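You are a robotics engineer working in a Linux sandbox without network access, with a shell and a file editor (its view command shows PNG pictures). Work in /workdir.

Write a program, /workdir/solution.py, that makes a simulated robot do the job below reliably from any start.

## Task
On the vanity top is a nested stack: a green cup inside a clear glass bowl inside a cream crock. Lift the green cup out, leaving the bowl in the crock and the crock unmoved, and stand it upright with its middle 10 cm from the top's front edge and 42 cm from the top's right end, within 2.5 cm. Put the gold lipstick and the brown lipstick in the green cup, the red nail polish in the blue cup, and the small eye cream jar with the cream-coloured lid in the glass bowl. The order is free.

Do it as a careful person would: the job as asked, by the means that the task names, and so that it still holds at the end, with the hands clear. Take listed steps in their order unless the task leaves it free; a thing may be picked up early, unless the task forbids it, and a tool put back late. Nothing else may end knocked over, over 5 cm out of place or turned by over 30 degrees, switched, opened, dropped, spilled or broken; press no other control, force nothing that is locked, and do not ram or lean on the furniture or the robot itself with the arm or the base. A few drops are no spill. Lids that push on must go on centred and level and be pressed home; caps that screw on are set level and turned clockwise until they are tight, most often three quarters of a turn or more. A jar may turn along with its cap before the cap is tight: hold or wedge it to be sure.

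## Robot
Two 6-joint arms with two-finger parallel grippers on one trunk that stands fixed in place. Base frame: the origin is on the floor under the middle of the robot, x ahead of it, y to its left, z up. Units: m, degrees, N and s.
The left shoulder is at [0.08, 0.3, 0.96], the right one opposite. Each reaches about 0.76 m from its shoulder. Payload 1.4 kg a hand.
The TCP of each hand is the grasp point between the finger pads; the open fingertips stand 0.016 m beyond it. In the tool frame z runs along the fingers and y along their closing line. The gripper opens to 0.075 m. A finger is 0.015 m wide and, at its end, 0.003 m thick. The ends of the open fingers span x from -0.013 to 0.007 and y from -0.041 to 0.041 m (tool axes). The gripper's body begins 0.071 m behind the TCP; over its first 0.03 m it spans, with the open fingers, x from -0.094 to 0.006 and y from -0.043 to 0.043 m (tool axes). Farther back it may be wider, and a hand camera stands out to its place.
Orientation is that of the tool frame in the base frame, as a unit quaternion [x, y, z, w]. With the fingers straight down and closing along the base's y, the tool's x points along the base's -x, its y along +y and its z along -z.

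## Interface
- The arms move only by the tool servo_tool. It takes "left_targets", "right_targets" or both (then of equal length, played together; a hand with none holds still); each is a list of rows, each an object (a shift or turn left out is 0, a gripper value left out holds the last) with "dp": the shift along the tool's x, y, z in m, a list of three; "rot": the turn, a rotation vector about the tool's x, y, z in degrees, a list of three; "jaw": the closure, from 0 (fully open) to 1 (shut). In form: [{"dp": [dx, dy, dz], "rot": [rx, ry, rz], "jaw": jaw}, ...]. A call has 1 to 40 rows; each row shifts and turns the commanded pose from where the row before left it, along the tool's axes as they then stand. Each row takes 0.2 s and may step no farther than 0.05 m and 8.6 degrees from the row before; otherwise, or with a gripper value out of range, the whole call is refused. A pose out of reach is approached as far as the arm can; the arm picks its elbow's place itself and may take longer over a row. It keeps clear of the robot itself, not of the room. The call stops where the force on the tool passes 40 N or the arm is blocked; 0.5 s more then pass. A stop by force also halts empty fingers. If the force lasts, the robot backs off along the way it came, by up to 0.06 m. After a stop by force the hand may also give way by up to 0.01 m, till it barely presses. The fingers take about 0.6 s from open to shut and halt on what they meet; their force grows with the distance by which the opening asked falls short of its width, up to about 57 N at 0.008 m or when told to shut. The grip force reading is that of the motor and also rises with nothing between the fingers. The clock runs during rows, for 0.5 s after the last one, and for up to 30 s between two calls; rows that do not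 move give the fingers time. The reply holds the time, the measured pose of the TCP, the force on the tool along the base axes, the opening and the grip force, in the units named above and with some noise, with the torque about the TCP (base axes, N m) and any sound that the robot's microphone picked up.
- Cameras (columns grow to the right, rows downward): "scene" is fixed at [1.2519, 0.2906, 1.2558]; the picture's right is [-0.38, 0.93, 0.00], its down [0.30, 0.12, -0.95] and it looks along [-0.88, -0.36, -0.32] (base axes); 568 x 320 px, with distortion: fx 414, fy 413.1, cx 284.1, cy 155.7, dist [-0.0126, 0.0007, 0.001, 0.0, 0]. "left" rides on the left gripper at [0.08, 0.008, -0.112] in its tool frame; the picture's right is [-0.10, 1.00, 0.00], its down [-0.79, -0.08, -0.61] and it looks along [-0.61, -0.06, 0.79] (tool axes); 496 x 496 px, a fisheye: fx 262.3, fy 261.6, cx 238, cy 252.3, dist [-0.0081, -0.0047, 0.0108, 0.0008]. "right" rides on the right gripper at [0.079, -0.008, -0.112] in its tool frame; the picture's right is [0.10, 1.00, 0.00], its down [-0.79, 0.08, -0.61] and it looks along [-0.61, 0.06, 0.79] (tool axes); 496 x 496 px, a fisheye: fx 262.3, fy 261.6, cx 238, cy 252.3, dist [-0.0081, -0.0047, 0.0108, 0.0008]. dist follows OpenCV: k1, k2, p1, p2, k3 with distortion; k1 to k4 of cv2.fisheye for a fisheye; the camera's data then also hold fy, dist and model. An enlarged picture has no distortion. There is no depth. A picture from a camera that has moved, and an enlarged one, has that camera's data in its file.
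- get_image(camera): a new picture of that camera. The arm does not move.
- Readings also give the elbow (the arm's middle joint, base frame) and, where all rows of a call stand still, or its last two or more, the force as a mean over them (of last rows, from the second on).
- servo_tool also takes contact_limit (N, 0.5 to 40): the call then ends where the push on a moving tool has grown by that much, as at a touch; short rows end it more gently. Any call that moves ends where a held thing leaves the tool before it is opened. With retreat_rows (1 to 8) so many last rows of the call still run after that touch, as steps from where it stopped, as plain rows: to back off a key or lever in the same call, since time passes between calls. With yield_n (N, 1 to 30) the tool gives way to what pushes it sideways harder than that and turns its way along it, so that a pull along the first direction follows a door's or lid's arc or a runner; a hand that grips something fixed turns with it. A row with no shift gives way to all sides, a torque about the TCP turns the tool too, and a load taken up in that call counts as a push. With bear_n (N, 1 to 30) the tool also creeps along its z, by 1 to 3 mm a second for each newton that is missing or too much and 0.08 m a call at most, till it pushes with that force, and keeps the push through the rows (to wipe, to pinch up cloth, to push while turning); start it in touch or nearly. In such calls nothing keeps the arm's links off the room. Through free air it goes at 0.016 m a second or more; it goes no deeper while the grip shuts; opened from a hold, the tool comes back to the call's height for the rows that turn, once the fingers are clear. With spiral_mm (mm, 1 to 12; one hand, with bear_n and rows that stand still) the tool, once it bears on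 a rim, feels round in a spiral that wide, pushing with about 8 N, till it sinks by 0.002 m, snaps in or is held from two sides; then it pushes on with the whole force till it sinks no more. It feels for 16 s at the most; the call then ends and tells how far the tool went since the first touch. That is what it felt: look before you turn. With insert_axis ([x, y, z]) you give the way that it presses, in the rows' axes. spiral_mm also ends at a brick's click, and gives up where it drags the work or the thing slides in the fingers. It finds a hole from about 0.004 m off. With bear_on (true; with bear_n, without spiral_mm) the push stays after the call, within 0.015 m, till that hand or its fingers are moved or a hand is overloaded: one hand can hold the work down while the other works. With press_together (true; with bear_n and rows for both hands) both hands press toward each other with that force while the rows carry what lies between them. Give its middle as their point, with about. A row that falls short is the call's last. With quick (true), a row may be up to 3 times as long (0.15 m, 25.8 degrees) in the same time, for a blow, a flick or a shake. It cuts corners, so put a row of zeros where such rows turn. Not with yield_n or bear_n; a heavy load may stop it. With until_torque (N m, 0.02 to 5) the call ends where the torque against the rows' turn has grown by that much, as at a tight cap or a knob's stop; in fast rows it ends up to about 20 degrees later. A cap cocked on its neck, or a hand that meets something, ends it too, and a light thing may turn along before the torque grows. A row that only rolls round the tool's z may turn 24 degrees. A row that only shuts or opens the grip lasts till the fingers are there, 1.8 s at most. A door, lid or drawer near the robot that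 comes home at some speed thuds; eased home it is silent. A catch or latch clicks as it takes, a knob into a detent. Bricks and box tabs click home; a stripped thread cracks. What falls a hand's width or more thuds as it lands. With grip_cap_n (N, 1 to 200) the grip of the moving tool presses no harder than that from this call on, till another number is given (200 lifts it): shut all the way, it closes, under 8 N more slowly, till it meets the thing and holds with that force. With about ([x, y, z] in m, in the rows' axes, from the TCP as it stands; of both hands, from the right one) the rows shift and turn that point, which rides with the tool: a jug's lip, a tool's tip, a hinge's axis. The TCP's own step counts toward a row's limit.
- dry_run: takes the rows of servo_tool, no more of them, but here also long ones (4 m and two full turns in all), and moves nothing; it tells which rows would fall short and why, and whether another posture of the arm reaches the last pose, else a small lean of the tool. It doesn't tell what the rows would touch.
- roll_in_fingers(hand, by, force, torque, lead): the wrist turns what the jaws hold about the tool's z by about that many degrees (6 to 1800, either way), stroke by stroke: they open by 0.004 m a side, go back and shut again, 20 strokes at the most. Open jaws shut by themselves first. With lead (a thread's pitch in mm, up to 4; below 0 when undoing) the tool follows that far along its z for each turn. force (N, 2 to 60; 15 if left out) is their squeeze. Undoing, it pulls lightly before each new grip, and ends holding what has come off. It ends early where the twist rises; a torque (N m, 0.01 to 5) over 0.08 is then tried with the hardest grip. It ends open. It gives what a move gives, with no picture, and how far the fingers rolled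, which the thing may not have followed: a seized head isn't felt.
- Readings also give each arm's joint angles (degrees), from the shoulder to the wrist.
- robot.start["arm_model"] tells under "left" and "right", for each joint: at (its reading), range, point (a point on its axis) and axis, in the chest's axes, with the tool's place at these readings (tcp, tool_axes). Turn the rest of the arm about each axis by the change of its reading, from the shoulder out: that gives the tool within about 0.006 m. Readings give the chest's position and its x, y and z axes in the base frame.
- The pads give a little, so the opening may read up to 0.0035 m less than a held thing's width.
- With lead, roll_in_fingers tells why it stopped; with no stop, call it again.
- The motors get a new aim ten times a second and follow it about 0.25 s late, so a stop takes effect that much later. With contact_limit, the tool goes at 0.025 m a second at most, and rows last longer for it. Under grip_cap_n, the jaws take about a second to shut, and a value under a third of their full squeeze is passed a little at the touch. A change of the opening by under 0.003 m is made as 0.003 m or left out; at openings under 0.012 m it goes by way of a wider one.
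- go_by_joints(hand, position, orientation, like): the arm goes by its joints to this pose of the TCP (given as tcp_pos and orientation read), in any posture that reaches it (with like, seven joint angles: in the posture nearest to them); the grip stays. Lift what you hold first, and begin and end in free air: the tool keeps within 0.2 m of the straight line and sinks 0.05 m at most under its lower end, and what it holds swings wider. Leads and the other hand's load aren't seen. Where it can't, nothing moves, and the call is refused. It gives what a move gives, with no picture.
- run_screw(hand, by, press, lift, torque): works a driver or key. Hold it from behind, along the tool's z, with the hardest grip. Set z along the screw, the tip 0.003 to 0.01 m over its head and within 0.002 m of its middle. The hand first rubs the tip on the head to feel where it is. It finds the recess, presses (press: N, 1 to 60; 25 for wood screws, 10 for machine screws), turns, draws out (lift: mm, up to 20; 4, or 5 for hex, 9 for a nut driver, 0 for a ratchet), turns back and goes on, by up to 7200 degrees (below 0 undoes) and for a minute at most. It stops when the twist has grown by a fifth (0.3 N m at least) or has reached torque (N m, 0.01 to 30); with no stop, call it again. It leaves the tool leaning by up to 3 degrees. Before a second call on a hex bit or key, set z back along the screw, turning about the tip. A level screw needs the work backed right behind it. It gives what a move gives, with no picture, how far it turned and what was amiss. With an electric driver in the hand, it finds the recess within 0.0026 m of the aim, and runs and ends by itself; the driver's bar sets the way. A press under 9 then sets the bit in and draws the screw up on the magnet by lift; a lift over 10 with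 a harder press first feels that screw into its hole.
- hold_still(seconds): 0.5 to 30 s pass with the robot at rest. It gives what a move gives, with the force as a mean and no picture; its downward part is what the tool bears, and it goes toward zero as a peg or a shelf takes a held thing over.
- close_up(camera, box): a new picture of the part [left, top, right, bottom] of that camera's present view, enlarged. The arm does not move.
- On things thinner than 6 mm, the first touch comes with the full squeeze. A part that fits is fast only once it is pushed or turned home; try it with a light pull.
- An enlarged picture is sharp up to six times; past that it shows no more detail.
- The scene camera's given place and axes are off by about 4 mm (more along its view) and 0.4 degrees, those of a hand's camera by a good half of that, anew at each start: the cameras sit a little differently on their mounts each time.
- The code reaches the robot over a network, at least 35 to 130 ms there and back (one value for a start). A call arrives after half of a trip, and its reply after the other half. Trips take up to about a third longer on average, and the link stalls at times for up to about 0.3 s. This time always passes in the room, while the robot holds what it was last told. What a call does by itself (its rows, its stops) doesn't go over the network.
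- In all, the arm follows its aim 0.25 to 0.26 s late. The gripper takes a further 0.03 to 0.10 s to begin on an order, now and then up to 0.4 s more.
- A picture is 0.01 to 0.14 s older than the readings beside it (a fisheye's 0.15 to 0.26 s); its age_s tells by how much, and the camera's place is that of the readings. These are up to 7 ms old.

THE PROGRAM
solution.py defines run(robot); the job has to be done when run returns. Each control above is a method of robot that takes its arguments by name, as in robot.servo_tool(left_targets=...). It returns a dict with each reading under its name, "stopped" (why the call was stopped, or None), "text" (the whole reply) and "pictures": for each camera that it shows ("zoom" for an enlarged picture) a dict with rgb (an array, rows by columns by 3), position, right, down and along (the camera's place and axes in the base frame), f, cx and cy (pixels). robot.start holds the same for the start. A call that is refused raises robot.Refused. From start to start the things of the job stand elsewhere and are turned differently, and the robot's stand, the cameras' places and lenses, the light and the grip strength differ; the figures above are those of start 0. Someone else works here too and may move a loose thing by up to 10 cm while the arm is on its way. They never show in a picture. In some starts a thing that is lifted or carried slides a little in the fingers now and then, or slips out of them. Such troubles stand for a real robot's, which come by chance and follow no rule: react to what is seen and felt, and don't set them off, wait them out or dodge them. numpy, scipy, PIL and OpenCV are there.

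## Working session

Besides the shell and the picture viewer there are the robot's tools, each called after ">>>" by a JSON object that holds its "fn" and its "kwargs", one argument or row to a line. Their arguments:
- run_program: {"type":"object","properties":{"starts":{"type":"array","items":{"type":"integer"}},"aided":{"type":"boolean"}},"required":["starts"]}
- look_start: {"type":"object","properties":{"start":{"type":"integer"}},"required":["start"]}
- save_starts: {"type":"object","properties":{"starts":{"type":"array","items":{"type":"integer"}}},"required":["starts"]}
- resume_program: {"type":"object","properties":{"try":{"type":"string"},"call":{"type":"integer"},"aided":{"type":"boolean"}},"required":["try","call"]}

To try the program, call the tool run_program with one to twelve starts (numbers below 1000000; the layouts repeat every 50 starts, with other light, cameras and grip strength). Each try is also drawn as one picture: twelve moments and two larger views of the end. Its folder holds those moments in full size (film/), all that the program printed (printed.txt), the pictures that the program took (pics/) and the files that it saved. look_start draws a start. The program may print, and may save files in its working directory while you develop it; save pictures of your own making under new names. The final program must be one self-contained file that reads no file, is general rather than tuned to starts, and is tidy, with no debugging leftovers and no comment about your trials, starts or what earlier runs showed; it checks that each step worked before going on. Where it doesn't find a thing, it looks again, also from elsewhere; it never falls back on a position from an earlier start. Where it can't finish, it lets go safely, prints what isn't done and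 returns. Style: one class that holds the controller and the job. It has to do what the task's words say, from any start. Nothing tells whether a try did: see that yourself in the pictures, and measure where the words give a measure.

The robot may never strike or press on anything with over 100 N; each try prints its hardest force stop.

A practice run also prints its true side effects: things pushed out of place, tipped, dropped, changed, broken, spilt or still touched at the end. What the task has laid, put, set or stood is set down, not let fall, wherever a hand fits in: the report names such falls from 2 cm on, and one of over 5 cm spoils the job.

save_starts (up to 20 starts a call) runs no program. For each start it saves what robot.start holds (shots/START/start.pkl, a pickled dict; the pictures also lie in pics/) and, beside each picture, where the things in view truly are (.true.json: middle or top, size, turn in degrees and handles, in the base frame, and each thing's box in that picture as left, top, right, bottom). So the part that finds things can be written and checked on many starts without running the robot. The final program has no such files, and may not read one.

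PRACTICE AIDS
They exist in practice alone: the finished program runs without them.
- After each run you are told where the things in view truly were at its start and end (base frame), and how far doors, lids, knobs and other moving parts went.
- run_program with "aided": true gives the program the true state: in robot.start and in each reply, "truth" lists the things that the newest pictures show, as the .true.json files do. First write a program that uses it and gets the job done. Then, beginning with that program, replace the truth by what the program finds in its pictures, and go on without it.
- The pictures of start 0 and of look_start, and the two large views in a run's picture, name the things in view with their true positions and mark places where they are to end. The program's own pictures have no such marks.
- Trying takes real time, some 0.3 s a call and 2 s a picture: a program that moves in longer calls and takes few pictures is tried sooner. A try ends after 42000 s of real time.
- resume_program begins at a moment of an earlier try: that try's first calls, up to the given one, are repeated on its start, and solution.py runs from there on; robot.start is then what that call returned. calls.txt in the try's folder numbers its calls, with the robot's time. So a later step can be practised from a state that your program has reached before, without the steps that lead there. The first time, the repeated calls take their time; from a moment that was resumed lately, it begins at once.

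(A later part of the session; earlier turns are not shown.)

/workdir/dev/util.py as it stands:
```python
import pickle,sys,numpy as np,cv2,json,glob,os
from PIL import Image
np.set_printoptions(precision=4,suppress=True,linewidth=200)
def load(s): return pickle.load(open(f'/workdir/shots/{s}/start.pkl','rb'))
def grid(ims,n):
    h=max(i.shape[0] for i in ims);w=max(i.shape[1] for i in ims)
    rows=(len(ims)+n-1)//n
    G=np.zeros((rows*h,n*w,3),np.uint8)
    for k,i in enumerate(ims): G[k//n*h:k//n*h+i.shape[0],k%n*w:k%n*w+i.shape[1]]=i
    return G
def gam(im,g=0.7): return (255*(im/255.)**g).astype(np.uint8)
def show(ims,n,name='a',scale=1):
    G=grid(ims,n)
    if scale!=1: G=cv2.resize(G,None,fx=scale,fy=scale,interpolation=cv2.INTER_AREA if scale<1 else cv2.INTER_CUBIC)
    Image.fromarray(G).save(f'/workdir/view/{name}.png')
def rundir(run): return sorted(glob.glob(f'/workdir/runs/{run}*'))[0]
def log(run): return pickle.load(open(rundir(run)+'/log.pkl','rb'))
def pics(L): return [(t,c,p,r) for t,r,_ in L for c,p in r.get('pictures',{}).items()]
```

```bash
cd /workdir/dev && cat dbg.py x0.py x1.py sm.py ed.py
```

```text
# ---- debug harness ----
import pickle, time, traceback
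np.set_printoptions(precision=4, suppress=True, linewidth=200)
_LOG = open('log.txt', 'w'); _DATA = []; _T0 = time.time()
def say(*a): print(*a, file=_LOG, flush=True)
TN={'tumbler':'green cup','rinse cup':'blue cup','nail polish bottle':'nail polish','eye cream jar':'jar','salt crock':'crock'}
def true_things(truth):
    out={};top=[np.array(t['top']) for t in truth if t['name']=='right vanity top'][0]
    for t in truth:
        n=TN.get(t['name'])
        if t['name']=='lipstick': n='gold lipstick' if t['centre'][0]>top[0]-0.13 else 'brown lipstick'
        if n: out[n]=make_thing(n,t['centre'][:2]+[t['foot_top_z'][0]])
    u=np.array([-1,-1,0])/2**.5; v=np.array([1,-1,0])/2**.5
    return out,Record(name='top',pos=top+0.28*u-0.21*v,rot=np.array([v,-u,UP]).T,trace=trace_top,parts=[])
class Spy:
    def __init__(s,r): s.r=r; s.start=r.start; s.Refused=r.Refused; s.n=0; s.last=r.start; s.truth=None
    def __getattr__(s,k):
        def f(**kw):
            res=getattr(s.r,k)(**kw); s.n+=1
            if 'left_width' in res: s.last=res
            if res.get('pictures'): s.truth=res.get('truth')
            if res.get('stopped') or 'sound' in res.get('text','') or 'heard' in res.get('text',''): say('   !!',s.n,res.get('stopped'),[l for l in res['text'].split('\n') if not l.startswith(('left','right','chest','truth'))])
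            _DATA.append((k,kw,res)); return res
        return f
def mm(v): return (np.asarray(v)*1000).round(1).tolist()
def overlay(view,things,extra=()):
    im=(255*(np.clip(view.rgb,0,255)/255)**0.8).astype(np.uint8)
    cs,_=cv2.findContours(view.clear,cv2.RETR_LIST,cv2.CHAIN_APPROX_SIMPLE); cv2.drawContours(im,cs,-1,(255,0,255),1)
    for t in things:
        e=edge_evidence(view,t,[o for o in things if o.parts],2)
        if e is None: continue
        ok=(e.strength*(abs(e.where)<1.5)).sum(1)>0.2
        for p,o in zip(project(view,e.points),ok): cv2.circle(im,tuple(np.round(p*16).astype(int)),14,(0,255,0) if o else (255,0,0),-1,cv2.LINE_AA,4)
    for p in extra: cv2.circle(im,tuple(np.round(p*16).astype(int)),12,(255,255,0),-1,cv2.LINE_AA,4)
    return im
import copy
def strip(o):
    if isinstance(o,Record) and hasattr(o,'trace'): o.trace=o.trace if isinstance(o.trace,str) else o.trace.__name__
def snapshot(j):
    S={k:v for k,v in vars(j).items() if k not in('robot','known')}
    keep=[a.lens_view for a in j.arms]
    for a in j.arms: a.lens_view=None
    S=copy.deepcopy(S)
    for a,l in zip(j.arms,keep): a.lens_view=l
    for b in list(S['belief'].bodies.values())+list(S['things'].values())+[S['top']]: strip(b)
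    return S
def restore(j,S):
    keep=[a.lens_view for a in j.arms]; vars(j).update(copy.deepcopy(S))
    for a,l in zip(j.arms,keep): a.lens_view=l
    for b in list(j.belief.bodies.values())+list(j.things.values())+[j.top]:
        if isinstance(getattr(b,'trace',None),str): b.trace=globals()[b.trace]
_SN=[]
class Dbg(VanityJob):
    k=0
    def drive(s,arm,path,pace=0.025):
        a0=arm.angles.copy(); super().drive(arm,path,pace)
        t=tool_of(arm); e=difference(t,chain(arm,path[-1])[0])
        say('  drive',s.robot.n,arm.name[0],'err(tool)',mm(e[:3]@t[:3,:3]),'dq',np.degrees(path[-1]-a0).round(1).tolist(),'eq',np.degrees(arm.angles-path[-1]).round(2).tolist(),'load',round(float(arm.load),2),'F',s.robot.last[arm.name+'_wrist_force'])
    def jaws(s,arm,o):
        super().jaws(arm,o); say('  jaws',s.robot.n,round(o,4),'->',arm.opening,s.robot.last[arm.name+'_grasp_force'])
    def settle(s,arm,pose,tolerance=0.0012,nudges=6):
        n=s.robot.n; super().settle(arm,pose,tolerance,nudges); t=tool_of(arm); e=difference(t,pose)
        say(' settle',s.robot.n-n,mm(e[:3]@t[:3,:3]),np.degrees(e[3:]).round(1))
    def hand_view(s,arm):
        _SN.append((s.k+1,arm.name,s.robot.n,snapshot(s))); l=arm.lens; v=super().hand_view(arm); v.arm=arm; v.before=tool_of(arm)
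        if l is not arm.lens: say(' lens',arm.name,mm((arm.lens-l)[:3,3]))
        return v
    def doubt(s,v):
        b=s.missing(); super().doubt(v)
        if b!=s.missing(): say('DOUBT',[n for n in s.missing() if n not in b])
    def scene_view(s):
        _SN.append((s.k+1,'scene',s.robot.n,snapshot(s))); return super().scene_view()
    def register(s,v,roughly=0.0,needed=None):
        ok=super().register(v,roughly,needed); s.k+=1; arm=getattr(v,'arm',None); ex=()
        F=' '.join(f'{n[:5]}:{a:.1f}/{b:.2f}' for n,(a,b) in v.found.items() if a>0.1)
        say('look',s.k,'call',s.robot.n,arm.name if arm else 'scene','ROUGH' if roughly else '','ok' if ok else 'FAIL',F,(needed.name,mm(needed.pos[:2])) if needed else '',*(('jump',mm(difference(tool_of(arm),v.before)[:3])) if arm else ()))
        if arm and arm.held:
            h=arm.grasp.seat; pad=np.linalg.inv(h)@np.r_[arm.grasp.pad,1]
            say('   hold',getattr(v,'hold',None),'pad',mm([np.hypot(*pad[:2]),pad[2]]),'pitch',np.degrees(np.arctan2(-h[0,2],-h[2,2])).round(1),'y',mm(h[1,3]),'centre',mm((tool_of(arm)@h)[:3,3]+(tool_of(arm)@h)[:3,2]*{'nail polish':.018,'jar':.018,'green cup':.048}.get(arm.held.name,.033)),'w',arm.opening)
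            ex=np.vstack([project(v,outline(arm.held,p,v.camera.pos,0.004)[0]) for p in arm.held.parts])
        if s.robot.truth:
            new=[(x['name'][:9],x['centre'],x['tilt']) for x in s.robot.truth if (x['name'] in TN or x['name'] in('lipstick','glass blending bowl')) and (x['name'],x['centre']) not in s.known]
            if new: say('   truth',new)
            s.known+=[(x['name'],x.get('centre')) for x in s.robot.truth]
        cv2.imwrite(f'v{s.k:02d}.jpg',overlay(v,s.landmarks()+([s.top] if s.top else []),ex)[...,::-1]); return ok
    def account(s,views,*a):
        t=time.time(); b=s.missing(); s.entered=[]; super().account(views,*a)
        new=[(n,mm(x.pos),round(float(np.degrees(np.arccos(min(1,x.rot[2,2]))))),x.within,np.round(support(views,x,s.landmarks(n)),2).tolist()) for n,x in s.things.items() if n in s.entered]
        for i,v in enumerate(views[-1:]):
            if new: cv2.imwrite(f'a{s.k:02d}.jpg',overlay(v,[t for t in s.things.values() if not t.lost])[...,::-1])
        if new or s.missing(): say('account',len(views),new,'missing',s.missing(),round(time.time()-t,1),'s')
    def plan_grasp(s,thing,*a):
        t=time.time(); p=super().plan_grasp(thing,*a)
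        if not p: say('PLAN none',thing.name); return p
        say('PLAN',thing.name,p.arm.name,round(p.cost,1),np.array(p.note),round(p.release.cost,1),np.hstack(p.release.note),round(time.time()-t,1),'s'); return p
    def state(s): say('MAP',{n[:5]:mm(t.pos[:2]) for n,t in s.things.items()},'goal',s.top and mm((s.top.pos+s.top.rot@GOAL)[:2]))
    def enter(s,t,sp):
        s.entered=getattr(s,'entered',[])+[t.name]; super().enter(t,sp)
    def attempt(s,step,*a):
        def f(*a):
            try: step(*a)
            except (RuntimeError,s.robot.Refused) as e: say('MISHAP',step.__name__,'call',s.robot.n,e); raise
        return super().attempt(f,*a)
    def carry(s,t):
        s.state(); super().carry(t)
    def search_vessel(s,views,name):
        r=super().search_vessel(views,name)
        if r: say('  within',name,mm(s.things[name].seat[:3,3]),mm(s.things[name].seat[:3,2]*0.07))
        return r
    def way_down(s,arm,place):
        p=s.plan_release(arm,arm.held,np.linalg.inv(arm.grasp.seat),place); say(' way',round(p.cost,1),np.hstack(p.note))
        if not np.isfinite(p.cost): raise RuntimeError('no way down')
        return p
def run(robot):
    j=Dbg(Spy(robot)); j.known=[(x['name'],x.get('centre')) for x in robot.start.get('truth',[])]
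    try:
        j.run(); j.state(); say('DONE',{n:bool(j.done(n)) for n in CHORES})
    except Exception: say(traceback.format_exc())
    pickle.dump((robot.start,_DATA,_SN),open('log.pkl','wb'))
# summary of runs
from util import *
from g1 import truth_at
import re
for d in sorted(glob.glob(f'/workdir/runs/{sys.argv[1]}*')):
    st,D,SN=pickle.load(open(d+'/log.pkl','rb')); L=open(d+'/log.txt').read()
    print('==',os.path.basename(d),len(D),'calls')
    if st.get('truth'):
        T0=truth_at(st,D,0); T=truth_at(st,D,len(D)); goal=np.array(T0['right vanity top']['top'][:2])+[0.0212,0.1768]
        tr=[];last=None
        for i,(k,kw,r) in enumerate(D):
            for t in r.get('truth') or []:
                if t['name']=='tumbler' and t['foot_top_z'][0]<0.868:
                    e=tuple(np.round((np.array(t['centre'][:2])-goal)*1000).astype(int).tolist())
                    if e!=last: tr.append(f"{i+1}:{e[0]},{e[1]}"+(f"/{t['tilt']}" if t['tilt'] else '')); last=e
        print(' cup-goal',' '.join(tr))
        print(' ',{k[:9]+k[-2:]:(np.round(1000*(np.array(T[k]['centre'])-T0[k]['centre'])[:2]).astype(int).tolist()) for k in ('salt crock','rinse cup')},'tilts',{k[:4]+k[-1]:(T[k]['tilt'],T[k]['foot_top_z'][0]) for k in T if k in('eye cream jar','nail polish bottle') or k.startswith('lipstick#')})
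        m=re.findall(r"MAP .*'green': \[(.*?)\].* goal \[(.*?)\]",L)
        print('  believed cup-goal',[np.round(np.array(eval(a))-eval(b)).tolist() for a,b in m[2:]],'goal err',np.round(np.array(eval(m[-1][1]))-goal*1000))
    for l in L.split('\n'):
        if re.search('MISHAP|DOUBT|FAIL|!!|Trace|Error|PLAN none|False',l) or (l.startswith('account') and "missing []" not in l and "['jar']" not in l): print('   ',l[:170])
    print('  plans',' | '.join(re.sub(r'\s+',' ',l[5:]).replace('. ',' ').rsplit(']',1)[0] for l in L.split('\n') if l.startswith('PLAN')) if len(sys.argv)>2 else '')
def sub(s,a,b):
    assert s.count(a)==1,(s.count(a),a)
    return s.replace(a,b)
def between(s,a,b,new):
    assert s.count(a)==1,(s.count(a),a)
    i=s.index(a); j=s.index(b,i+1) if b else len(s)
    return s[:i]+new+s[j:]
```

>>> {"fn": "run_program", "kwargs": {
  "starts": [4,6,7,8,9,11],
  "aided": true
}}

```text
start 4: the program ran to its end; ended at 334 s after 136 calls; force stops 0; side effects: none; picture: runs/019_start4/film.png
truly, at the start (base frame, m): tumbler middle [0.636, -0.099, 0.92], turned -135.0 degrees; right vanity top top [0.643, -0.064, 0.86], turned -135.0 degrees; eye cream jar middle [0.523, -0.014, 0.878], turned -135.0 degrees; glass blending bowl middle [0.636, -0.099, 0.892], turned -135.0 degrees; lipstick middle [0.566, 0.057, 0.893], turned -135.0 degrees; nail polish bottle middle [0.389, -0.12, 0.878], turned -135.0 degrees; rinse cup middle [0.475, -0.193, 0.908], turned 157.0 degrees; lipstick middle [0.445, -0.064, 0.893], turned -135.0 degrees; nail polish cap middle [0.389, -0.12, 0.913], turned -135.0 degrees; lipstick cap middle [0.445, -0.064, 0.91], turned -135.0 degrees; lipstick cap middle [0.566, 0.057, 0.91],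 turned -135.0 degrees; salt crock middle [0.636, -0.099, 0.898], turned -135.0 degrees; eye cream jar lid middle [0.523, -0.014, 0.893], turned -135.0 degrees; right vanity drawer middle [0.568, -0.105, 0.705], slid to 0.0 (shut 0.0, open 0.328); right tip-out tray middle [0.734, 0.277, 0.717], turned to -0.0 degrees (shut 0.0, open 40.0); room spray middle [0.783, -0.32, 0.981], turned -175.0 degrees
truly, at the end (base frame, m): tumbler middle [0.66, 0.112, 0.908], turned -96.0 degrees; right vanity top top [0.643, -0.064, 0.86], turned -135.0 degrees; eye cream jar middle [0.635, -0.098, 0.897], turned -162.0 degrees; glass blending bowl middle [0.636, -0.099, 0.891], turned -135.0 degrees; lipstick middle [0.649, 0.106, 0.924], turned -131.0 degrees; nail polish bottle middle [0.471, -0.19, 0.882], turned -155.0 degrees; rinse cup middle [0.475, -0.193, 0.908], turned 157.0 degrees; lipstick middle [0.663, 0.124, 0.924], turned -76.0 degrees; nail polish cap middle [0.471, -0.19, 0.917], turned -155.0 degrees; lipstick cap middle [0.657, 0.127, 0.939], turned -76.0 degrees; eye cream jar lid middle [0.633, -0.096, 0.912], turned -162.0 degrees; lipstick cap middle [0.647, 0.101, 0.94], turned -131.0 degrees; room spray button middle [0.783, -0.32, 1.114], slid to -0.0 (shut 0.0, open 0.003); salt crock middle [0.636, -0.099, 0.898], turned -135.0 degrees; room spray middle [0.783, -0.32, 0.981], turned -175.0 degrees
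truly, parts that move: right vanity drawer slides from 0 (shut) to 328 (open) mm: 0 at the start, 0 to 0 on the way, 0 at the end; right tip-out tray turns from 0 (shut) to 40 (open) degrees: -0 at the start, -0 to -0 on the way, -0 at the end; room spray button slides from 0 (shut) to 3 (open) mm: -0 at the start, -0 to -0 on the way, -0 at the end; detangler spray button slides from 0 (shut) to 6 (open) mm: -0 at the start, -0 to -0 on the way, -0 at the end; curl mist spray button slides from 0 (shut) to 6 (open) mm: -0 at the start, -0 to -0 on the way, -0 at the end

start 6: the program ran to its end; ended at 332 s after 133 calls; force stops 0; side effects: none; picture: runs/019_start6/film.png
truly, at the start (base frame, m): tumbler middle [0.601, -0.134, 0.92], turned -135.0 degrees; right vanity top top [0.608, -0.099, 0.86], turned -135.0 degrees; eye cream jar middle [0.488, -0.049, 0.878], turned -135.0 degrees; glass blending bowl middle [0.601, -0.134, 0.892], turned -135.0 degrees; lipstick middle [0.53, 0.021, 0.893], turned -135.0 degrees; nail polish bottle middle [0.354, -0.156, 0.878], turned -135.0 degrees; rinse cup middle [0.472, -0.222, 0.908], turned 41.0 degrees; lipstick middle [0.41, -0.099, 0.893], turned -135.0 degrees; nail polish cap middle [0.354, -0.156, 0.913], turned -135.0 degrees; lipstick cap middle [0.41, -0.099, 0.91], turned -135.0 degrees; eye cream jar lid middle [0.488, -0.049, 0.893], turned -135.0 degrees; lipstick cap middle [0.53, 0.021, 0.91], turned -135.0 degrees; right vanity drawer middle [0.532, -0.14, 0.705], slid to 0.0 (shut 0.0, open 0.328); salt crock middle [0.601, -0.134, 0.898], turned -135.0 degrees; right tip-out tray middle [0.698, 0.242, 0.717], turned to -0.0 degrees (shut 0.0, open 40.0)
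truly, at the end (base frame, m): tumbler middle [0.629, 0.082, 0.908], turned -92.0 degrees; right vanity top top [0.608, -0.099, 0.86], turned -135.0 degrees; eye cream jar middle [0.596, -0.131, 0.898], turned -155.0 degrees; glass blending bowl middle [0.601, -0.134, 0.891], turned -135.0 degrees; lipstick middle [0.635, 0.078, 0.919], turned -132.0 degrees; nail polish bottle middle [0.471, -0.222, 0.882], turned -150.0 degrees; rinse cup middle [0.472, -0.222, 0.908], turned 41.0 degrees; lipstick middle [0.614, 0.095, 0.938], turned -120.0 degrees; nail polish cap middle [0.471, -0.222, 0.917], turned -150.0 degrees; eye cream jar lid middle [0.59, -0.129, 0.911], turned -155.0 degrees; salt crock middle [0.601, -0.134, 0.898], turned -135.0 degrees; room spray button middle [0.748, -0.355, 1.114], slid to -0.0 (shut 0.0, open 0.003); room spray middle [0.748, -0.355, 0.981], turned -175.0 degrees; lipstick cap middle [0.613, 0.096, 0.955], turned -120.0 degrees
truly, parts that move: right vanity drawer slides from 0 (shut) to 328 (open) mm: 0 at the start, 0 to 0 on the way, 0 at the end; right tip-out tray turns from 0 (shut) to 40 (open) degrees: -0 at the start, -0 to -0 on the way, -0 at the end; room spray button slides from 0 (shut) to 3 (open) mm: -0 at the start, -0 to -0 on the way, -0 at the end; detangler spray button slides from 0 (shut) to 6 (open) mm: -0 at the start, -0 to -0 on the way, -0 at the end; curl mist spray button slides from 0 (shut) to 6 (open) mm: -0 at the start, -0 to -0 on the way, -0 at the end

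start 7: the program ran to its end; ended at 327 s after 135 calls; force stops 0; side effects: none; picture: runs/019_start7/film.png
truly, at the start (base frame, m): tumbler middle [0.636, -0.099, 0.92], turned -135.0 degrees; right vanity top top [0.643, -0.064, 0.86], turned -135.0 degrees; eye cream jar middle [0.523, -0.014, 0.878], turned -135.0 degrees; glass blending bowl middle [0.636, -0.099, 0.892], turned -135.0 degrees; lipstick middle [0.566, 0.057, 0.893], turned -135.0 degrees; nail polish bottle middle [0.389, -0.12, 0.878], turned -135.0 degrees; rinse cup middle [0.516, -0.191, 0.908], turned -97.0 degrees; lipstick middle [0.445, -0.064, 0.893], turned -135.0 degrees; nail polish cap middle [0.389, -0.12, 0.913], turned -135.0 degrees; lipstick cap middle [0.445, -0.064, 0.91], turned -135.0 degrees; lipstick cap middle [0.566, 0.057, 0.91], turned -135.0 degrees; salt crock middle [0.636, -0.099, 0.898], turned -135.0 degrees; eye cream jar lid middle [0.523, -0.014, 0.893], turned -135.0 degrees; right vanity drawer middle [0.568, -0.105, 0.705], slid to 0.0 (shut 0.0, open 0.328); right tip-out tray middle [0.734, 0.277, 0.717], turned to -0.0 degrees (shut 0.0, open 40.0); room spray middle [0.783, -0.32, 0.981], turned -175.0 degrees
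truly, at the end (base frame, m): tumbler middle [0.665, 0.117, 0.908], turned -102.0 degrees; right vanity top top [0.643, -0.064, 0.86], turned -135.0 degrees; eye cream jar middle [0.636, -0.099, 0.899], turned -162.0 degrees; glass blending bowl middle [0.636, -0.099, 0.891], turned -135.0 degrees; lipstick middle [0.665, 0.108, 0.921], turned -138.0 degrees; nail polish bottle middle [0.527, -0.185, 0.882], turned -148.0 degrees; rinse cup middle [0.518, -0.19, 0.908], turned -97.0 degrees; lipstick middle [0.658, 0.132, 0.924], turned -125.0 degrees; nail polish cap middle [0.527, -0.185, 0.917], turned -148.0 degrees; lipstick cap middle [0.652, 0.13, 0.94], turned -125.0 degrees; eye cream jar lid middle [0.637, -0.1, 0.914], turned -162.0 degrees; room spray button middle [0.783, -0.32, 1.114], slid to -0.0 (shut 0.0, open 0.003); salt crock middle [0.636, -0.099, 0.898], turned -135.0 degrees; room spray middle [0.783, -0.32, 0.981], turned -175.0 degrees
truly, parts that move: right vanity drawer slides from 0 (shut) to 328 (open) mm: 0 at the start, 0 to 0 on the way, 0 at the end; right tip-out tray turns from 0 (shut) to 40 (open) degrees: -0 at the start, -0 to -0 on the way, -0 at the end; room spray button slides from 0 (shut) to 3 (open) mm: -0 at the start, -0 to -0 on the way, -0 at the end; detangler spray button slides from 0 (shut) to 6 (open) mm: -0 at the start, -0 to -0 on the way, -0 at the end; curl mist spray button slides from 0 (shut) to 6 (open) mm: -0 at the start, -0 to -0 on the way, -0 at the end

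start 8: the program ran to its end; ended at 344 s after 138 calls; force stops 0; side effects: none; picture: runs/019_start8/film.png
truly, at the start (base frame, m): tumbler middle [0.636, -0.099, 0.92], turned -135.0 degrees; right vanity top top [0.643, -0.064, 0.86], turned -135.0 degrees; eye cream jar middle [0.523, -0.014, 0.878], turned -135.0 degrees; glass blending bowl middle [0.636, -0.099, 0.892], turned -135.0 degrees; lipstick middle [0.566, 0.057, 0.893], turned -135.0 degrees; nail polish bottle middle [0.389, -0.12, 0.878], turned -135.0 degrees; rinse cup middle [0.458, -0.197, 0.908], turned 48.0 degrees; lipstick middle [0.445, -0.064, 0.893], turned -135.0 degrees; nail polish cap middle [0.389, -0.12, 0.913], turned -135.0 degrees; lipstick cap middle [0.445, -0.064, 0.91], turned -135.0 degrees; lipstick cap middle [0.566, 0.057, 0.91], turned -135.0 degrees; salt crock middle [0.636, -0.099, 0.898], turned -135.0 degrees; eye cream jar lid middle [0.523, -0.014, 0.893], turned -135.0 degrees; right vanity drawer middle [0.568, -0.105, 0.705], slid to 0.0 (shut 0.0, open 0.328); right tip-out tray middle [0.734, 0.277, 0.717], turned to -0.0 degrees (shut 0.0, open 40.0); room spray middle [0.783, -0.32, 0.981], turned -175.0 degrees
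truly, at the end (base frame, m): tumbler middle [0.662, 0.12, 0.908], turned -102.0 degrees; right vanity top top [0.643, -0.064, 0.86], turned -135.0 degrees; eye cream jar middle [0.637, -0.1, 0.9], turned -160.0 degrees; glass blending bowl middle [0.636, -0.099, 0.891], turned -135.0 degrees; lipstick middle [0.65, 0.127, 0.925], turned -116.0 degrees; nail polish bottle middle [0.457, -0.202, 0.882], turned -152.0 degrees; rinse cup middle [0.458, -0.197, 0.908], turned 48.0 degrees; lipstick middle [0.669, 0.118, 0.925], turned -108.0 degrees; nail polish cap middle [0.457, -0.202, 0.917], turned -152.0 degrees; lipstick cap middle [0.646, 0.129, 0.941], turned -116.0 degrees; eye cream jar lid middle [0.638, -0.1, 0.915], turned -160.0 degrees; lipstick cap middle [0.665, 0.119, 0.942], turned -108.0 degrees; room spray button middle [0.783, -0.32, 1.114], slid to -0.0 (shut 0.0, open 0.003); salt crock middle [0.636, -0.099, 0.898], turned -135.0 degrees
truly, parts that move: right vanity drawer slides from 0 (shut) to 328 (open) mm: 0 at the start, 0 to 0 on the way, 0 at the end; right tip-out tray turns from 0 (shut) to 40 (open) degrees: -0 at the start, -0 to -0 on the way, -0 at the end; room spray button slides from 0 (shut) to 3 (open) mm: -0 at the start, -0 to -0 on the way, -0 at the end; detangler spray button slides from 0 (shut) to 6 (open) mm: -0 at the start, -0 to -0 on the way, -0 at the end; curl mist spray button slides from 0 (shut) to 6 (open) mm: -0 at the start, -0 to -0 on the way, -0 at the end

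start 9: the program ran to its end; ended at 327 s after 129 calls; force stops 0; side effects: none; picture: runs/019_start9/film.png
truly, at the start (base frame, m): tumbler middle [0.636, -0.099, 0.92], turned -135.0 degrees; right vanity top top [0.643, -0.064, 0.86], turned -135.0 degrees; eye cream jar middle [0.523, -0.014, 0.878], turned -135.0 degrees; glass blending bowl middle [0.636, -0.099, 0.892], turned -135.0 degrees; lipstick middle [0.566, 0.057, 0.893], turned -135.0 degrees; nail polish bottle middle [0.389, -0.12, 0.878], turned -135.0 degrees; rinse cup middle [0.466, -0.192, 0.908], turned -160.0 degrees; lipstick middle [0.445, -0.064, 0.893], turned -135.0 degrees; nail polish cap middle [0.389, -0.12, 0.913], turned -135.0 degrees; lipstick cap middle [0.445, -0.064, 0.91], turned -135.0 degrees; lipstick cap middle [0.566, 0.057, 0.91], turned -135.0 degrees; salt crock middle [0.636, -0.099, 0.898], turned -135.0 degrees; eye cream jar lid middle [0.523, -0.014, 0.893], turned -135.0 degrees; right vanity drawer middle [0.568, -0.105, 0.705], slid to 0.0 (shut 0.0, open 0.328); right tip-out tray middle [0.734, 0.277, 0.717], turned to -0.0 degrees (shut 0.0, open 40.0); room spray middle [0.783, -0.32, 0.981], turned -175.0 degrees
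truly, at the end (base frame, m): tumbler middle [0.666, 0.115, 0.908], turned -103.0 degrees; right vanity top top [0.643, -0.064, 0.86], turned -135.0 degrees; eye cream jar middle [0.636, -0.1, 0.895], turned -163.0 degrees; glass blending bowl middle [0.636, -0.099, 0.891], turned -135.0 degrees; lipstick middle [0.651, 0.123, 0.926], turned -129.0 degrees; nail polish bottle middle [0.467, -0.184, 0.882], turned -155.0 degrees; rinse cup middle [0.466, -0.192, 0.908], turned -160.0 degrees; lipstick middle [0.672, 0.114, 0.925], turned -109.0 degrees; nail polish cap middle [0.467, -0.184, 0.917], turned -155.0 degrees; lipstick cap middle [0.649, 0.125, 0.943], turned -129.0 degrees; eye cream jar lid middle [0.639, -0.102, 0.91], turned -163.0 degrees; room spray button middle [0.783, -0.32, 1.114], slid to -0.0 (shut 0.0, open 0.003); salt crock middle [0.636, -0.099, 0.898], turned -135.0 degrees; lipstick cap middle [0.669, 0.116, 0.942], turned -109.0 degrees
truly, parts that move: right vanity drawer slides from 0 (shut) to 328 (open) mm: 0 at the start, 0 to 0 on the way, 0 at the end; right tip-out tray turns from 0 (shut) to 40 (open) degrees: -0 at the start, -0 to -0 on the way, -0 at the end; room spray button slides from 0 (shut) to 3 (open) mm: -0 at the start, -0 to -0 on the way, -0 at the end; detangler spray button slides from 0 (shut) to 6 (open) mm: -0 at the start, -0 to -0 on the way, -0 at the end; curl mist spray button slides from 0 (shut) to 6 (open) mm: -0 at the start, -0 to -0 on the way, -0 at the end

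start 11: the program ran to its end; ended at 396 s after 165 calls; force stops 0; side effects: none; picture: runs/019_start11/film.png
truly, at the start (base frame, m): tumbler middle [0.636, -0.099, 0.92], turned -135.0 degrees; right vanity top top [0.643, -0.064, 0.86], turned -135.0 degrees; eye cream jar middle [0.523, -0.014, 0.878], turned -135.0 degrees; glass blending bowl middle [0.636, -0.099, 0.892], turned -135.0 degrees; lipstick middle [0.566, 0.057, 0.893], turned -135.0 degrees; nail polish bottle middle [0.389, -0.12, 0.878], turned -135.0 degrees; rinse cup middle [0.472, -0.204, 0.908], turned 82.0 degrees; lipstick middle [0.445, -0.064, 0.893], turned -135.0 degrees; nail polish cap middle [0.389, -0.12, 0.913], turned -135.0 degrees; lipstick cap middle [0.445, -0.064, 0.91], turned -135.0 degrees; lipstick cap middle [0.566, 0.057, 0.91], turned -135.0 degrees; eye cream jar lid middle [0.523, -0.014, 0.893], turned -135.0 degrees; right vanity drawer middle [0.568, -0.105, 0.705], slid to 0.0 (shut 0.0, open 0.328); right tip-out tray middle [0.734, 0.277, 0.717], turned to -0.0 degrees (shut 0.0, open 40.0); salt crock middle [0.636, -0.099, 0.898], turned -135.0 degrees
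truly, at the end (base frame, m): tumbler middle [0.672, 0.108, 0.908], turned -93.0 degrees; right vanity top top [0.643, -0.064, 0.86], turned -135.0 degrees; eye cream jar middle [0.638, -0.099, 0.897], turned -161.0 degrees; glass blending bowl middle [0.636, -0.099, 0.892], turned -135.0 degrees; rinse cup middle [0.472, -0.204, 0.908], turned 82.0 degrees; lipstick middle [0.676, 0.121, 0.924], turned -87.0 degrees; eye cream jar lid middle [0.641, -0.099, 0.911], turned -161.0 degrees; lipstick cap middle [0.67, 0.124, 0.94], turned -87.0 degrees; salt crock middle [0.636, -0.099, 0.898], turned -135.0 degrees; room spray button middle [0.783, -0.32, 1.114], slid to -0.0 (shut 0.0, open 0.003)
truly, parts that move: right vanity drawer slides from 0 (shut) to 328 (open) mm: 0 at the start, 0 to 0 on the way, 0 at the end; right tip-out tray turns from 0 (shut) to 40 (open) degrees: -0 at the start, -0 to -0 on the way, -0 at the end; detangler spray button slides from 0 (shut) to 6 (open) mm: -0 at the start, -0 to -0 on the way, -0 at the end; room spray button slides from 0 (shut) to 3 (open) mm: -0 at the start, -0 to -0 on the way, -0 at the end; curl mist spray button slides from 0 (shut) to 6 (open) mm: -0 at the start, -0 to -0 on the way, -0 at the end
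Mishap: something is in the way of the brown lipstick.
```

```bash
cd /workdir/dev && python sm.py 019 1
```

```text
== 019_start11 165 calls
 cup-goal 61:-6,3/3 62:-2,3/5 64:1,2 108:2,2/1 109:4,1/3 112:5,1/4 114:3,1/2 115:5,1/4 116:4,1/3 117:5,1/4 118:9,0/8 119:0,1 125:1,1/1 127:4,1/4 129:4,0/4 130:5,0/5 131:5,-1/5 133:7,-1/7 134:3,0 137:8,-5
  {'salt crocck': [0, 0], 'rinse cupup': [0, 0]} tilts {'eye r': (13, 0.873), 'lips0': (24, 0.888), 'naile': (0, 0.864), 'lips1': (2, 0.883)}
  believed cup-goal [[2.0, 0.0], [3.0, 1.0], [12.0, -5.0], [9.0, -6.0]] goal err [ 2. -2.]
    MISHAP put call 118 something is in the way of the brown lipstick
  plans nail polish right 0.6 [18 0.058 3 0 ] 6.3 [0 0 0 0.01 0  | green cup left 8.5 [66 0.077 15 10 ] 0.5 [ 0 0 0 -0.003 0  | gold lipstick left 2.3 [50 0.061 1 0 ] 8.4 [0 7 0 0.015 5  | brown lipstick left 2.5 [54 0.061 1 0 ] 9.8 [15 0 12 0.015 9  | jar right 1.7 [42 0.03 1 0 ] 4.0 [-15 0 12 0.004 0 
== 019_start4 136 calls
 cup-goal 52:-1,-2/2 54:-6,-2/2 56:-3,-2/2 57:-3,0/3 58:-2,0/2 60:-1,1 61:-4,-1
  {'salt crocck': [0, 0], 'rinse cupup': [0, 0]} tilts {'eye r': (9, 0.875), 'lips0': (25, 0.888), 'naile': (0, 0.864), 'lips1': (1, 0.883)}
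  believed cup-goal [[2.0, 1.0], [1.0, -1.0], [-1.0, -0.0], [-2.0, -1.0]] goal err [-10.  -3.]
    look 14 call 49 right  FAIL gold :0.2/0.21  jump [0.0, 0.0, 0.0]
  plans nail polish right 0.7 [18 0.058 1 0 ] 6.1 [0 0 0 0.01 0  | green cup right 4.5 [70 0.077 14 0 ] 3.6 [15 0 12 -0.003 0  | gold lipstick left 2.3 [50 0.061 1 0 ] 8.4 [0 7 0 0.015 5  | brown lipstick left 2.5 [54 0.061 0 0 ] 9.2 [15 0 12 0.015 9  | jar right 1.6 [38 0.03 2 0 ] 3.8 [-15 0 12 0.004 0 
== 019_start6 133 calls
 cup-goal 54:1,4/3 56:2,5/2 57:3,5 58:0,4
  {'salt crocck': [0, 0], 'rinse cupup': [0, 0]} tilts {'eye r': (28, 0.87), 'lips0': (4, 0.904), 'naile': (0, 0.864), 'lips1': (1, 0.883)}
  believed cup-goal [[3.0, 4.0], [1.0, 0.0], [1.0, 0.0], [0.0, 1.0]] goal err [-5.  4.]
  plans nail polish right 0.8 [18 0.058 1 0 ] 6.1 [0 0 0 0.01 0  | green cup right 3.8 [62 0.077 17 0 ] 2.0 [-15 0 0 -0.003 0  | gold lipstick left 2.2 [46 0.061 1 0 ] 8.2 [0 7 0 0.015 5  | brown lipstick left 2.5 [54 0.061 1 0 ] 14.7 [-15 0 0 0.022 13  | jar right 1.6 [38 0.03 0 0 ] 2.4 [-15 0 0 0.004 0 
== 019_start7 135 calls
 cup-goal 57:-4,5/4 58:-1,4/5 60:1,4
  {'salt crocck': [0, 0], 'rinse cupup': [2, 1]} tilts {'eye r': (4, 0.879), 'lips0': (21, 0.888), 'naile': (0, 0.864), 'lips1': (0, 0.884)}
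  believed cup-goal [[2.0, 1.0], [2.0, 1.0], [1.0, 2.0], [0.0, 1.0]] goal err [-1. -3.]
  plans nail polish right 0.6 [18 0.058 1 0 ] 6.8 [ 0 0 12 0.01 0  | green cup left 7.4 [66 0.077 14 10 ] 0.5 [ 0 0 0 -0.003 0  | gold lipstick left 2.3 [50 0.061 1 0 ] 8.4 [0 7 0 0.015 5  | brown lipstick left 2.9 [58 0.061 1 0 ] 14.5 [-15 0 0 0.022 13  | jar right 1.7 [42 0.03 1 0 ] 4.1 [-15 0 12 0.004 0 
== 019_start8 138 calls
 cup-goal 56:-8,8/3 57:-4,7/5 59:-2,7
  {'salt crocck': [0, 0], 'rinse cupup': [0, 0]} tilts {'eye r': (1, 0.881), 'lips0': (14, 0.89), 'naile': (0, 0.864), 'lips1': (1, 0.886)}
  believed cup-goal [[2.0, 5.0], [2.0, 2.0], [2.0, 2.0], [-1.0, 0.0]] goal err [-3.  4.]
  plans nail polish right 0.7 [18 0.058 5 0 ] 6.0 [0 0 0 0.01 0  | green cup left 8.7 [66 0.077 15 10 ] 0.5 [ 0 0 0 -0.003 0  | gold lipstick left 2.3 [50 0.061 1 0 ] 8.3 [0 7 0 0.015 5  | brown lipstick left 2.0 [42 0.061 2 0 ] 8.6 [ 0 7 12 0.01 9  | jar right 1.7 [42 0.03 2 0 ] 4.0 [-15 0 12 0.004 0 
== 019_start9 129 calls
 cup-goal 54:-1,4/5 55:-3,6/4 56:0,4/6 58:2,2
  {'salt crocck': [0, 0], 'rinse cupup': [0, 0]} tilts {'eye r': (14, 0.871), 'lips0': (12, 0.891), 'naile': (0, 0.864), 'lips1': (1, 0.881)}
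  believed cup-goal [[4.0, 1.0], [4.0, 0.0], [5.0, -0.0], [2.0, -1.0]] goal err [-3. -3.]
  plans nail polish right 0.7 [18 0.058 6 0 ] 6.2 [0 0 0 0.01 0  | green cup left 8.3 [66 0.077 14 10 ] 0.6 [ 0 0 0 -0.003 0  | gold lipstick left 2.3 [50 0.061 1 0 ] 8.4 [0 7 0 0.015 5  | brown lipstick left 2.2 [46 0.061 1 0 ] 7.6 [ 0 7 12 0.01 9  | jar right 1.7 [42 0.03 1 0 ] 4.1 [-15 0 12 0.004 0 
```

```bash
cd /workdir/dev && grep -v "^  drive\|^ settle" ../runs/019_start11/log.txt | sed -n '/PLAN gold/,/PLAN jar/p' | cut -c1-260; cat z2.py vv.py
```

```text
PLAN gold lipstick left 2.3 [50.     0.061  1.     0.   ] 8.4 [0.    7.    0.    0.015 5.   ] 7.5 s
  jaws 68 0.048 -> 0.0479 0.1
look 17 call 70 left  ok crock:0.7/0.90 green:0.9/0.95 blue :0.5/0.97 gold :0.7/0.96 brown:0.8/0.83 jar:0.8/0.91 ('gold lipstick', [568.2, 53.3]) jump [-1.8, -0.2, -0.0]
look 18 call 72 left  ok crock:0.6/0.86 green:0.8/0.95 blue :0.5/0.96 gold :0.7/0.93 brown:0.3/0.72 jar:0.8/0.89 ('gold lipstick', [568.6, 52.9]) jump [-0.2, -0.5, -0.6]
  jaws 76 0.0 -> 0.0202 22.4
look 19 call 79 left  ok crock:0.8/0.90 green:1.0/0.84 blue :0.4/0.90 jar:0.8/0.92  jump [0.1, 0.2, -1.1]
   hold 1.0 pad [1.5, 62.2] pitch 51.2 y -0.1 centre [564.9, 55.2, 913.1] w 0.0202
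   truth [('lipstick', [0.562, 0.059, 0.913], 2)]
 way 7.5 [0.    7.    0.    0.015 5.   ]
look 20 call 81 left  ok crock:0.6/0.90 green:0.7/0.89 ('green cup', [668.6, 110.3]) jump [-0.6, -1.7, 1.6]
   hold 0.9969660625798443 pad [1.6, 62.0] pitch 51.8 y -0.1 centre [650.6, 114.3, 1006.3] w 0.0202
   truth [('lipstick', [0.648, 0.118, 1.005], 7)]
 way 7.5 [0.    7.    0.    0.015 5.   ]
look 21 call 83 left  ok crock:0.6/0.89 green:0.9/0.76 ('green cup', [668.0, 110.3]) jump [-0.3, -0.9, -1.1]
   hold None pad [1.6, 62.0] pitch 51.8 y -0.1 centre [658.1, 113.7, 972.0] w 0.0202
   truth [('lipstick', [0.656, 0.118, 0.971], 8)]
  jaws 86 0.0282 -> 0.0281 0.1
  jaws 89 0.075 -> 0.0749 0.3
look 22 call 90 left  ok crock:0.9/0.67 green:0.7/0.79 brown:1.0/0.97 jar:0.5/0.70  jump [-0.3, 1.4, 3.6]
   truth [('lipstick', [0.654, 0.108, 0.924], 17)]
  within gold lipstick [-8.4, 1.8, 27.0] [-3.1, -21.5, 66.6]
MAP {'crock': [637.7, -103.9], 'green': [668.1, 111.8], 'blue ': [472.6, -206.6], 'nail ': [472.1, -206.4], 'gold ': [659.6, 112.1], 'brown': [445.9, -68.1], 'jar': [524.9, -18.5]} goal [665.4, 110.4]
PLAN brown lipstick left 2.5 [54.     0.061  1.     0.   ] 9.8 [15.     0.    12.     0.015  9.   ] 9.4 s
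  jaws 91 0.048 -> 0.0479 0.1
look 23 call 93 left  ok crock:0.6/0.84 green:0.6/0.93 blue :0.8/0.94 brown:1.0/0.97 jar:0.8/0.91 ('brown lipstick', [448.8, -69.7]) jump [0.7, 2.1, -2.0]
look 24 call 95 left  ok crock:0.6/0.91 green:0.5/0.90 blue :0.8/0.93 brown:1.0/0.99 jar:0.8/0.89 ('brown lipstick', [448.6, -69.4]) jump [0.0, 0.1, -0.9]
  jaws 99 0.0 -> 0.0205 20.9
look 25 call 102 left  ok crock:0.8/0.88 green:0.4/0.91 blue :0.8/0.97 jar:0.8/0.89  jump [0.3, 0.4, -1.6]
   hold 0.996387779153672 pad [1.7, 61.4] pitch 56.1 y 2.0 centre [446.7, -65.9, 916.6] w 0.0205
   truth [('lipstick', [0.444, -0.061, 0.916], 2)]
 way 10.4 [15.     0.    12.     0.015  9.   ]
look 26 call 104 left  ok crock:0.2/0.79 green:0.6/1.00 ('green cup', [668.0, 111.4]) jump [-1.0, -3.2, 0.9]
   hold 0.9228065418648707 pad [1.8, 61.5] pitch 56.0 y 2.1 centre [686.8, 105.9, 1010.5] w 0.0205
   truth [('lipstick', [0.655, 0.108, 0.923], 18), ('lipstick', [0.684, 0.109, 1.01], 14)]
 way 10.2 [ 0.     0.    12.     0.015  9.   ]
look 27 call 107 left  ok crock:0.5/0.91 green:0.6/0.84 ('green cup', [668.8, 110.7]) jump [0.5, 0.8, 0.6]
   hold None pad [1.8, 61.5] pitch 56.0 y 2.1 centre [688.0, 105.5, 987.1] w 0.0205
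   truth [('lipstick', [0.657, 0.107, 0.923], 19), ('lipstick', [0.685, 0.11, 0.987], 10)]
MISHAP put call 118 something is in the way of the brown lipstick
look 28 call 120 scene  ok crock:1.0/0.99 green:1.0/0.63 blue :0.8/0.93 jar:0.8/0.99 
   truth [('tumbler', [0.664, 0.114, 0.908], 0), ('lipstick', [0.659, 0.106, 0.923], 22), ('lipstick', [0.654, 0.12, 1.066], 10)]
look 29 call 121 left  ok crock:0.5/0.83 green:0.5/0.92  jump [-0.6, -1.2, 0.6]
   hold 0.9034820349352256 pad [1.4, 61.6] pitch 56.1 y 1.8 centre [657.8, 117.5, 1068.5] w 0.0205
 way 10.0 [15.     0.    12.     0.015  9.   ]
look 30 call 123 left  ok crock:0.1/0.72 green:0.6/0.89 ('green cup', [668.4, 111.7]) jump [0.8, 1.6, -1.0]
   hold 0.9505960311995257 pad [1.2, 61.5] pitch 56.1 y 1.8 centre [690.8, 116.4, 1001.8] w 0.0205
   truth [('lipstick', [0.66, 0.106, 0.923], 22), ('lipstick', [0.686, 0.119, 1.001], 13)]
 way 9.7 [15.     0.    12.     0.015  9.   ]
look 31 call 126 left  ok crock:0.2/0.74 green:0.6/0.86 ('green cup', [669.7, 111.8]) jump [-0.2, -1.7, 0.6]
   hold 0.825919932274849 pad [1.1, 61.7] pitch 56.6 y 1.7 centre [691.3, 111.4, 987.2] w 0.0205
   truth [('tumbler', [0.665, 0.114, 0.908], 1), ('lipstick', [0.661, 0.106, 0.923], 22), ('lipstick', [0.687, 0.114, 0.987], 10)]
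  jaws 137 0.0285 -> 0.0284 0.1
  jaws 140 0.075 -> 0.0749 0.1
look 32 call 141 left  ok crock:1.0/0.75 green:0.6/0.77 blue :1.0/1.00 jar:0.5/0.85  jump [-1.7, 2.0, 5.3]
   truth [('tumbler', [0.672, 0.108, 0.908], 0), ('lipstick', [0.67, 0.1, 0.921], 23), ('lipstick', [0.677, 0.121, 0.926], 22)]
  within brown lipstick [14.6, 2.2, 27.0] [-15.9, 12.4, 67.0]
MAP {'crock': [639.0, -102.4], 'green': [677.8, 105.8], 'blue ': [475.0, -207.1], 'nail ': [473.0, -207.2], 'gold ': [661.4, 113.6], 'brown': [684.5, 114.0], 'jar': [526.7, -17.3]} goal [666.2, 111.0]
PLAN jar right 1.7 [42.    0.03  1.    0.  ] 4.0 [-15.      0.     12.      0.004   0.   ] 3.0 s
from util import *
from lib import *
ims=[]
for spec in sys.argv[1:]:
    run,name,ks=spec.split(':'); ks=list(map(int,ks.split(',')))
    st,D,SN=log(run)
    for k,cam,n,S in SN:
        if k in ks and cam!='scene':
            p=D[n][2]['pictures'][cam]; v=make_view(p); arm=[a for a in S['arms'] if a.name==cam][0]
            set_pose(v.camera,tool_of(arm)@arm.lens); c=project(v,S['things'][name].pos+0.06*UP).astype(int)
            im=np.pad(p['rgb'],((80,80),(80,80),(0,0)))[c[1]+10:c[1]+150,c[0]+10:c[0]+150]
            im=cv2.resize((255*(im/255.)**0.7).astype(np.uint8),None,fx=2.2,fy=2.2,interpolation=cv2.INTER_CUBIC)
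            cv2.putText(im,f'{run[9:]}:{k}',(3,16),0,0.5,(255,255,0),1); ims.append(im)
show(ims,5,'a',1)
import sys,glob,cv2
from util import *
run=rundir(sys.argv[1]); ks=sys.argv[2].split(',')
ims=[]
for k in ks:
    im=cv2.imread(f'{run}/v{int(k):02d}.jpg')[...,::-1]
    if im.shape[0]==496: im=im[::-1,::-1]
    im=im.copy(); cv2.putText(im,k,(5,20),0,0.7,(255,255,255),2); ims.append(im)
show(ims,min(len(ims),int(sys.argv[3]) if len(sys.argv)>3 else 4),'a',float(sys.argv[4]) if len(sys.argv)>4 else 1)
```

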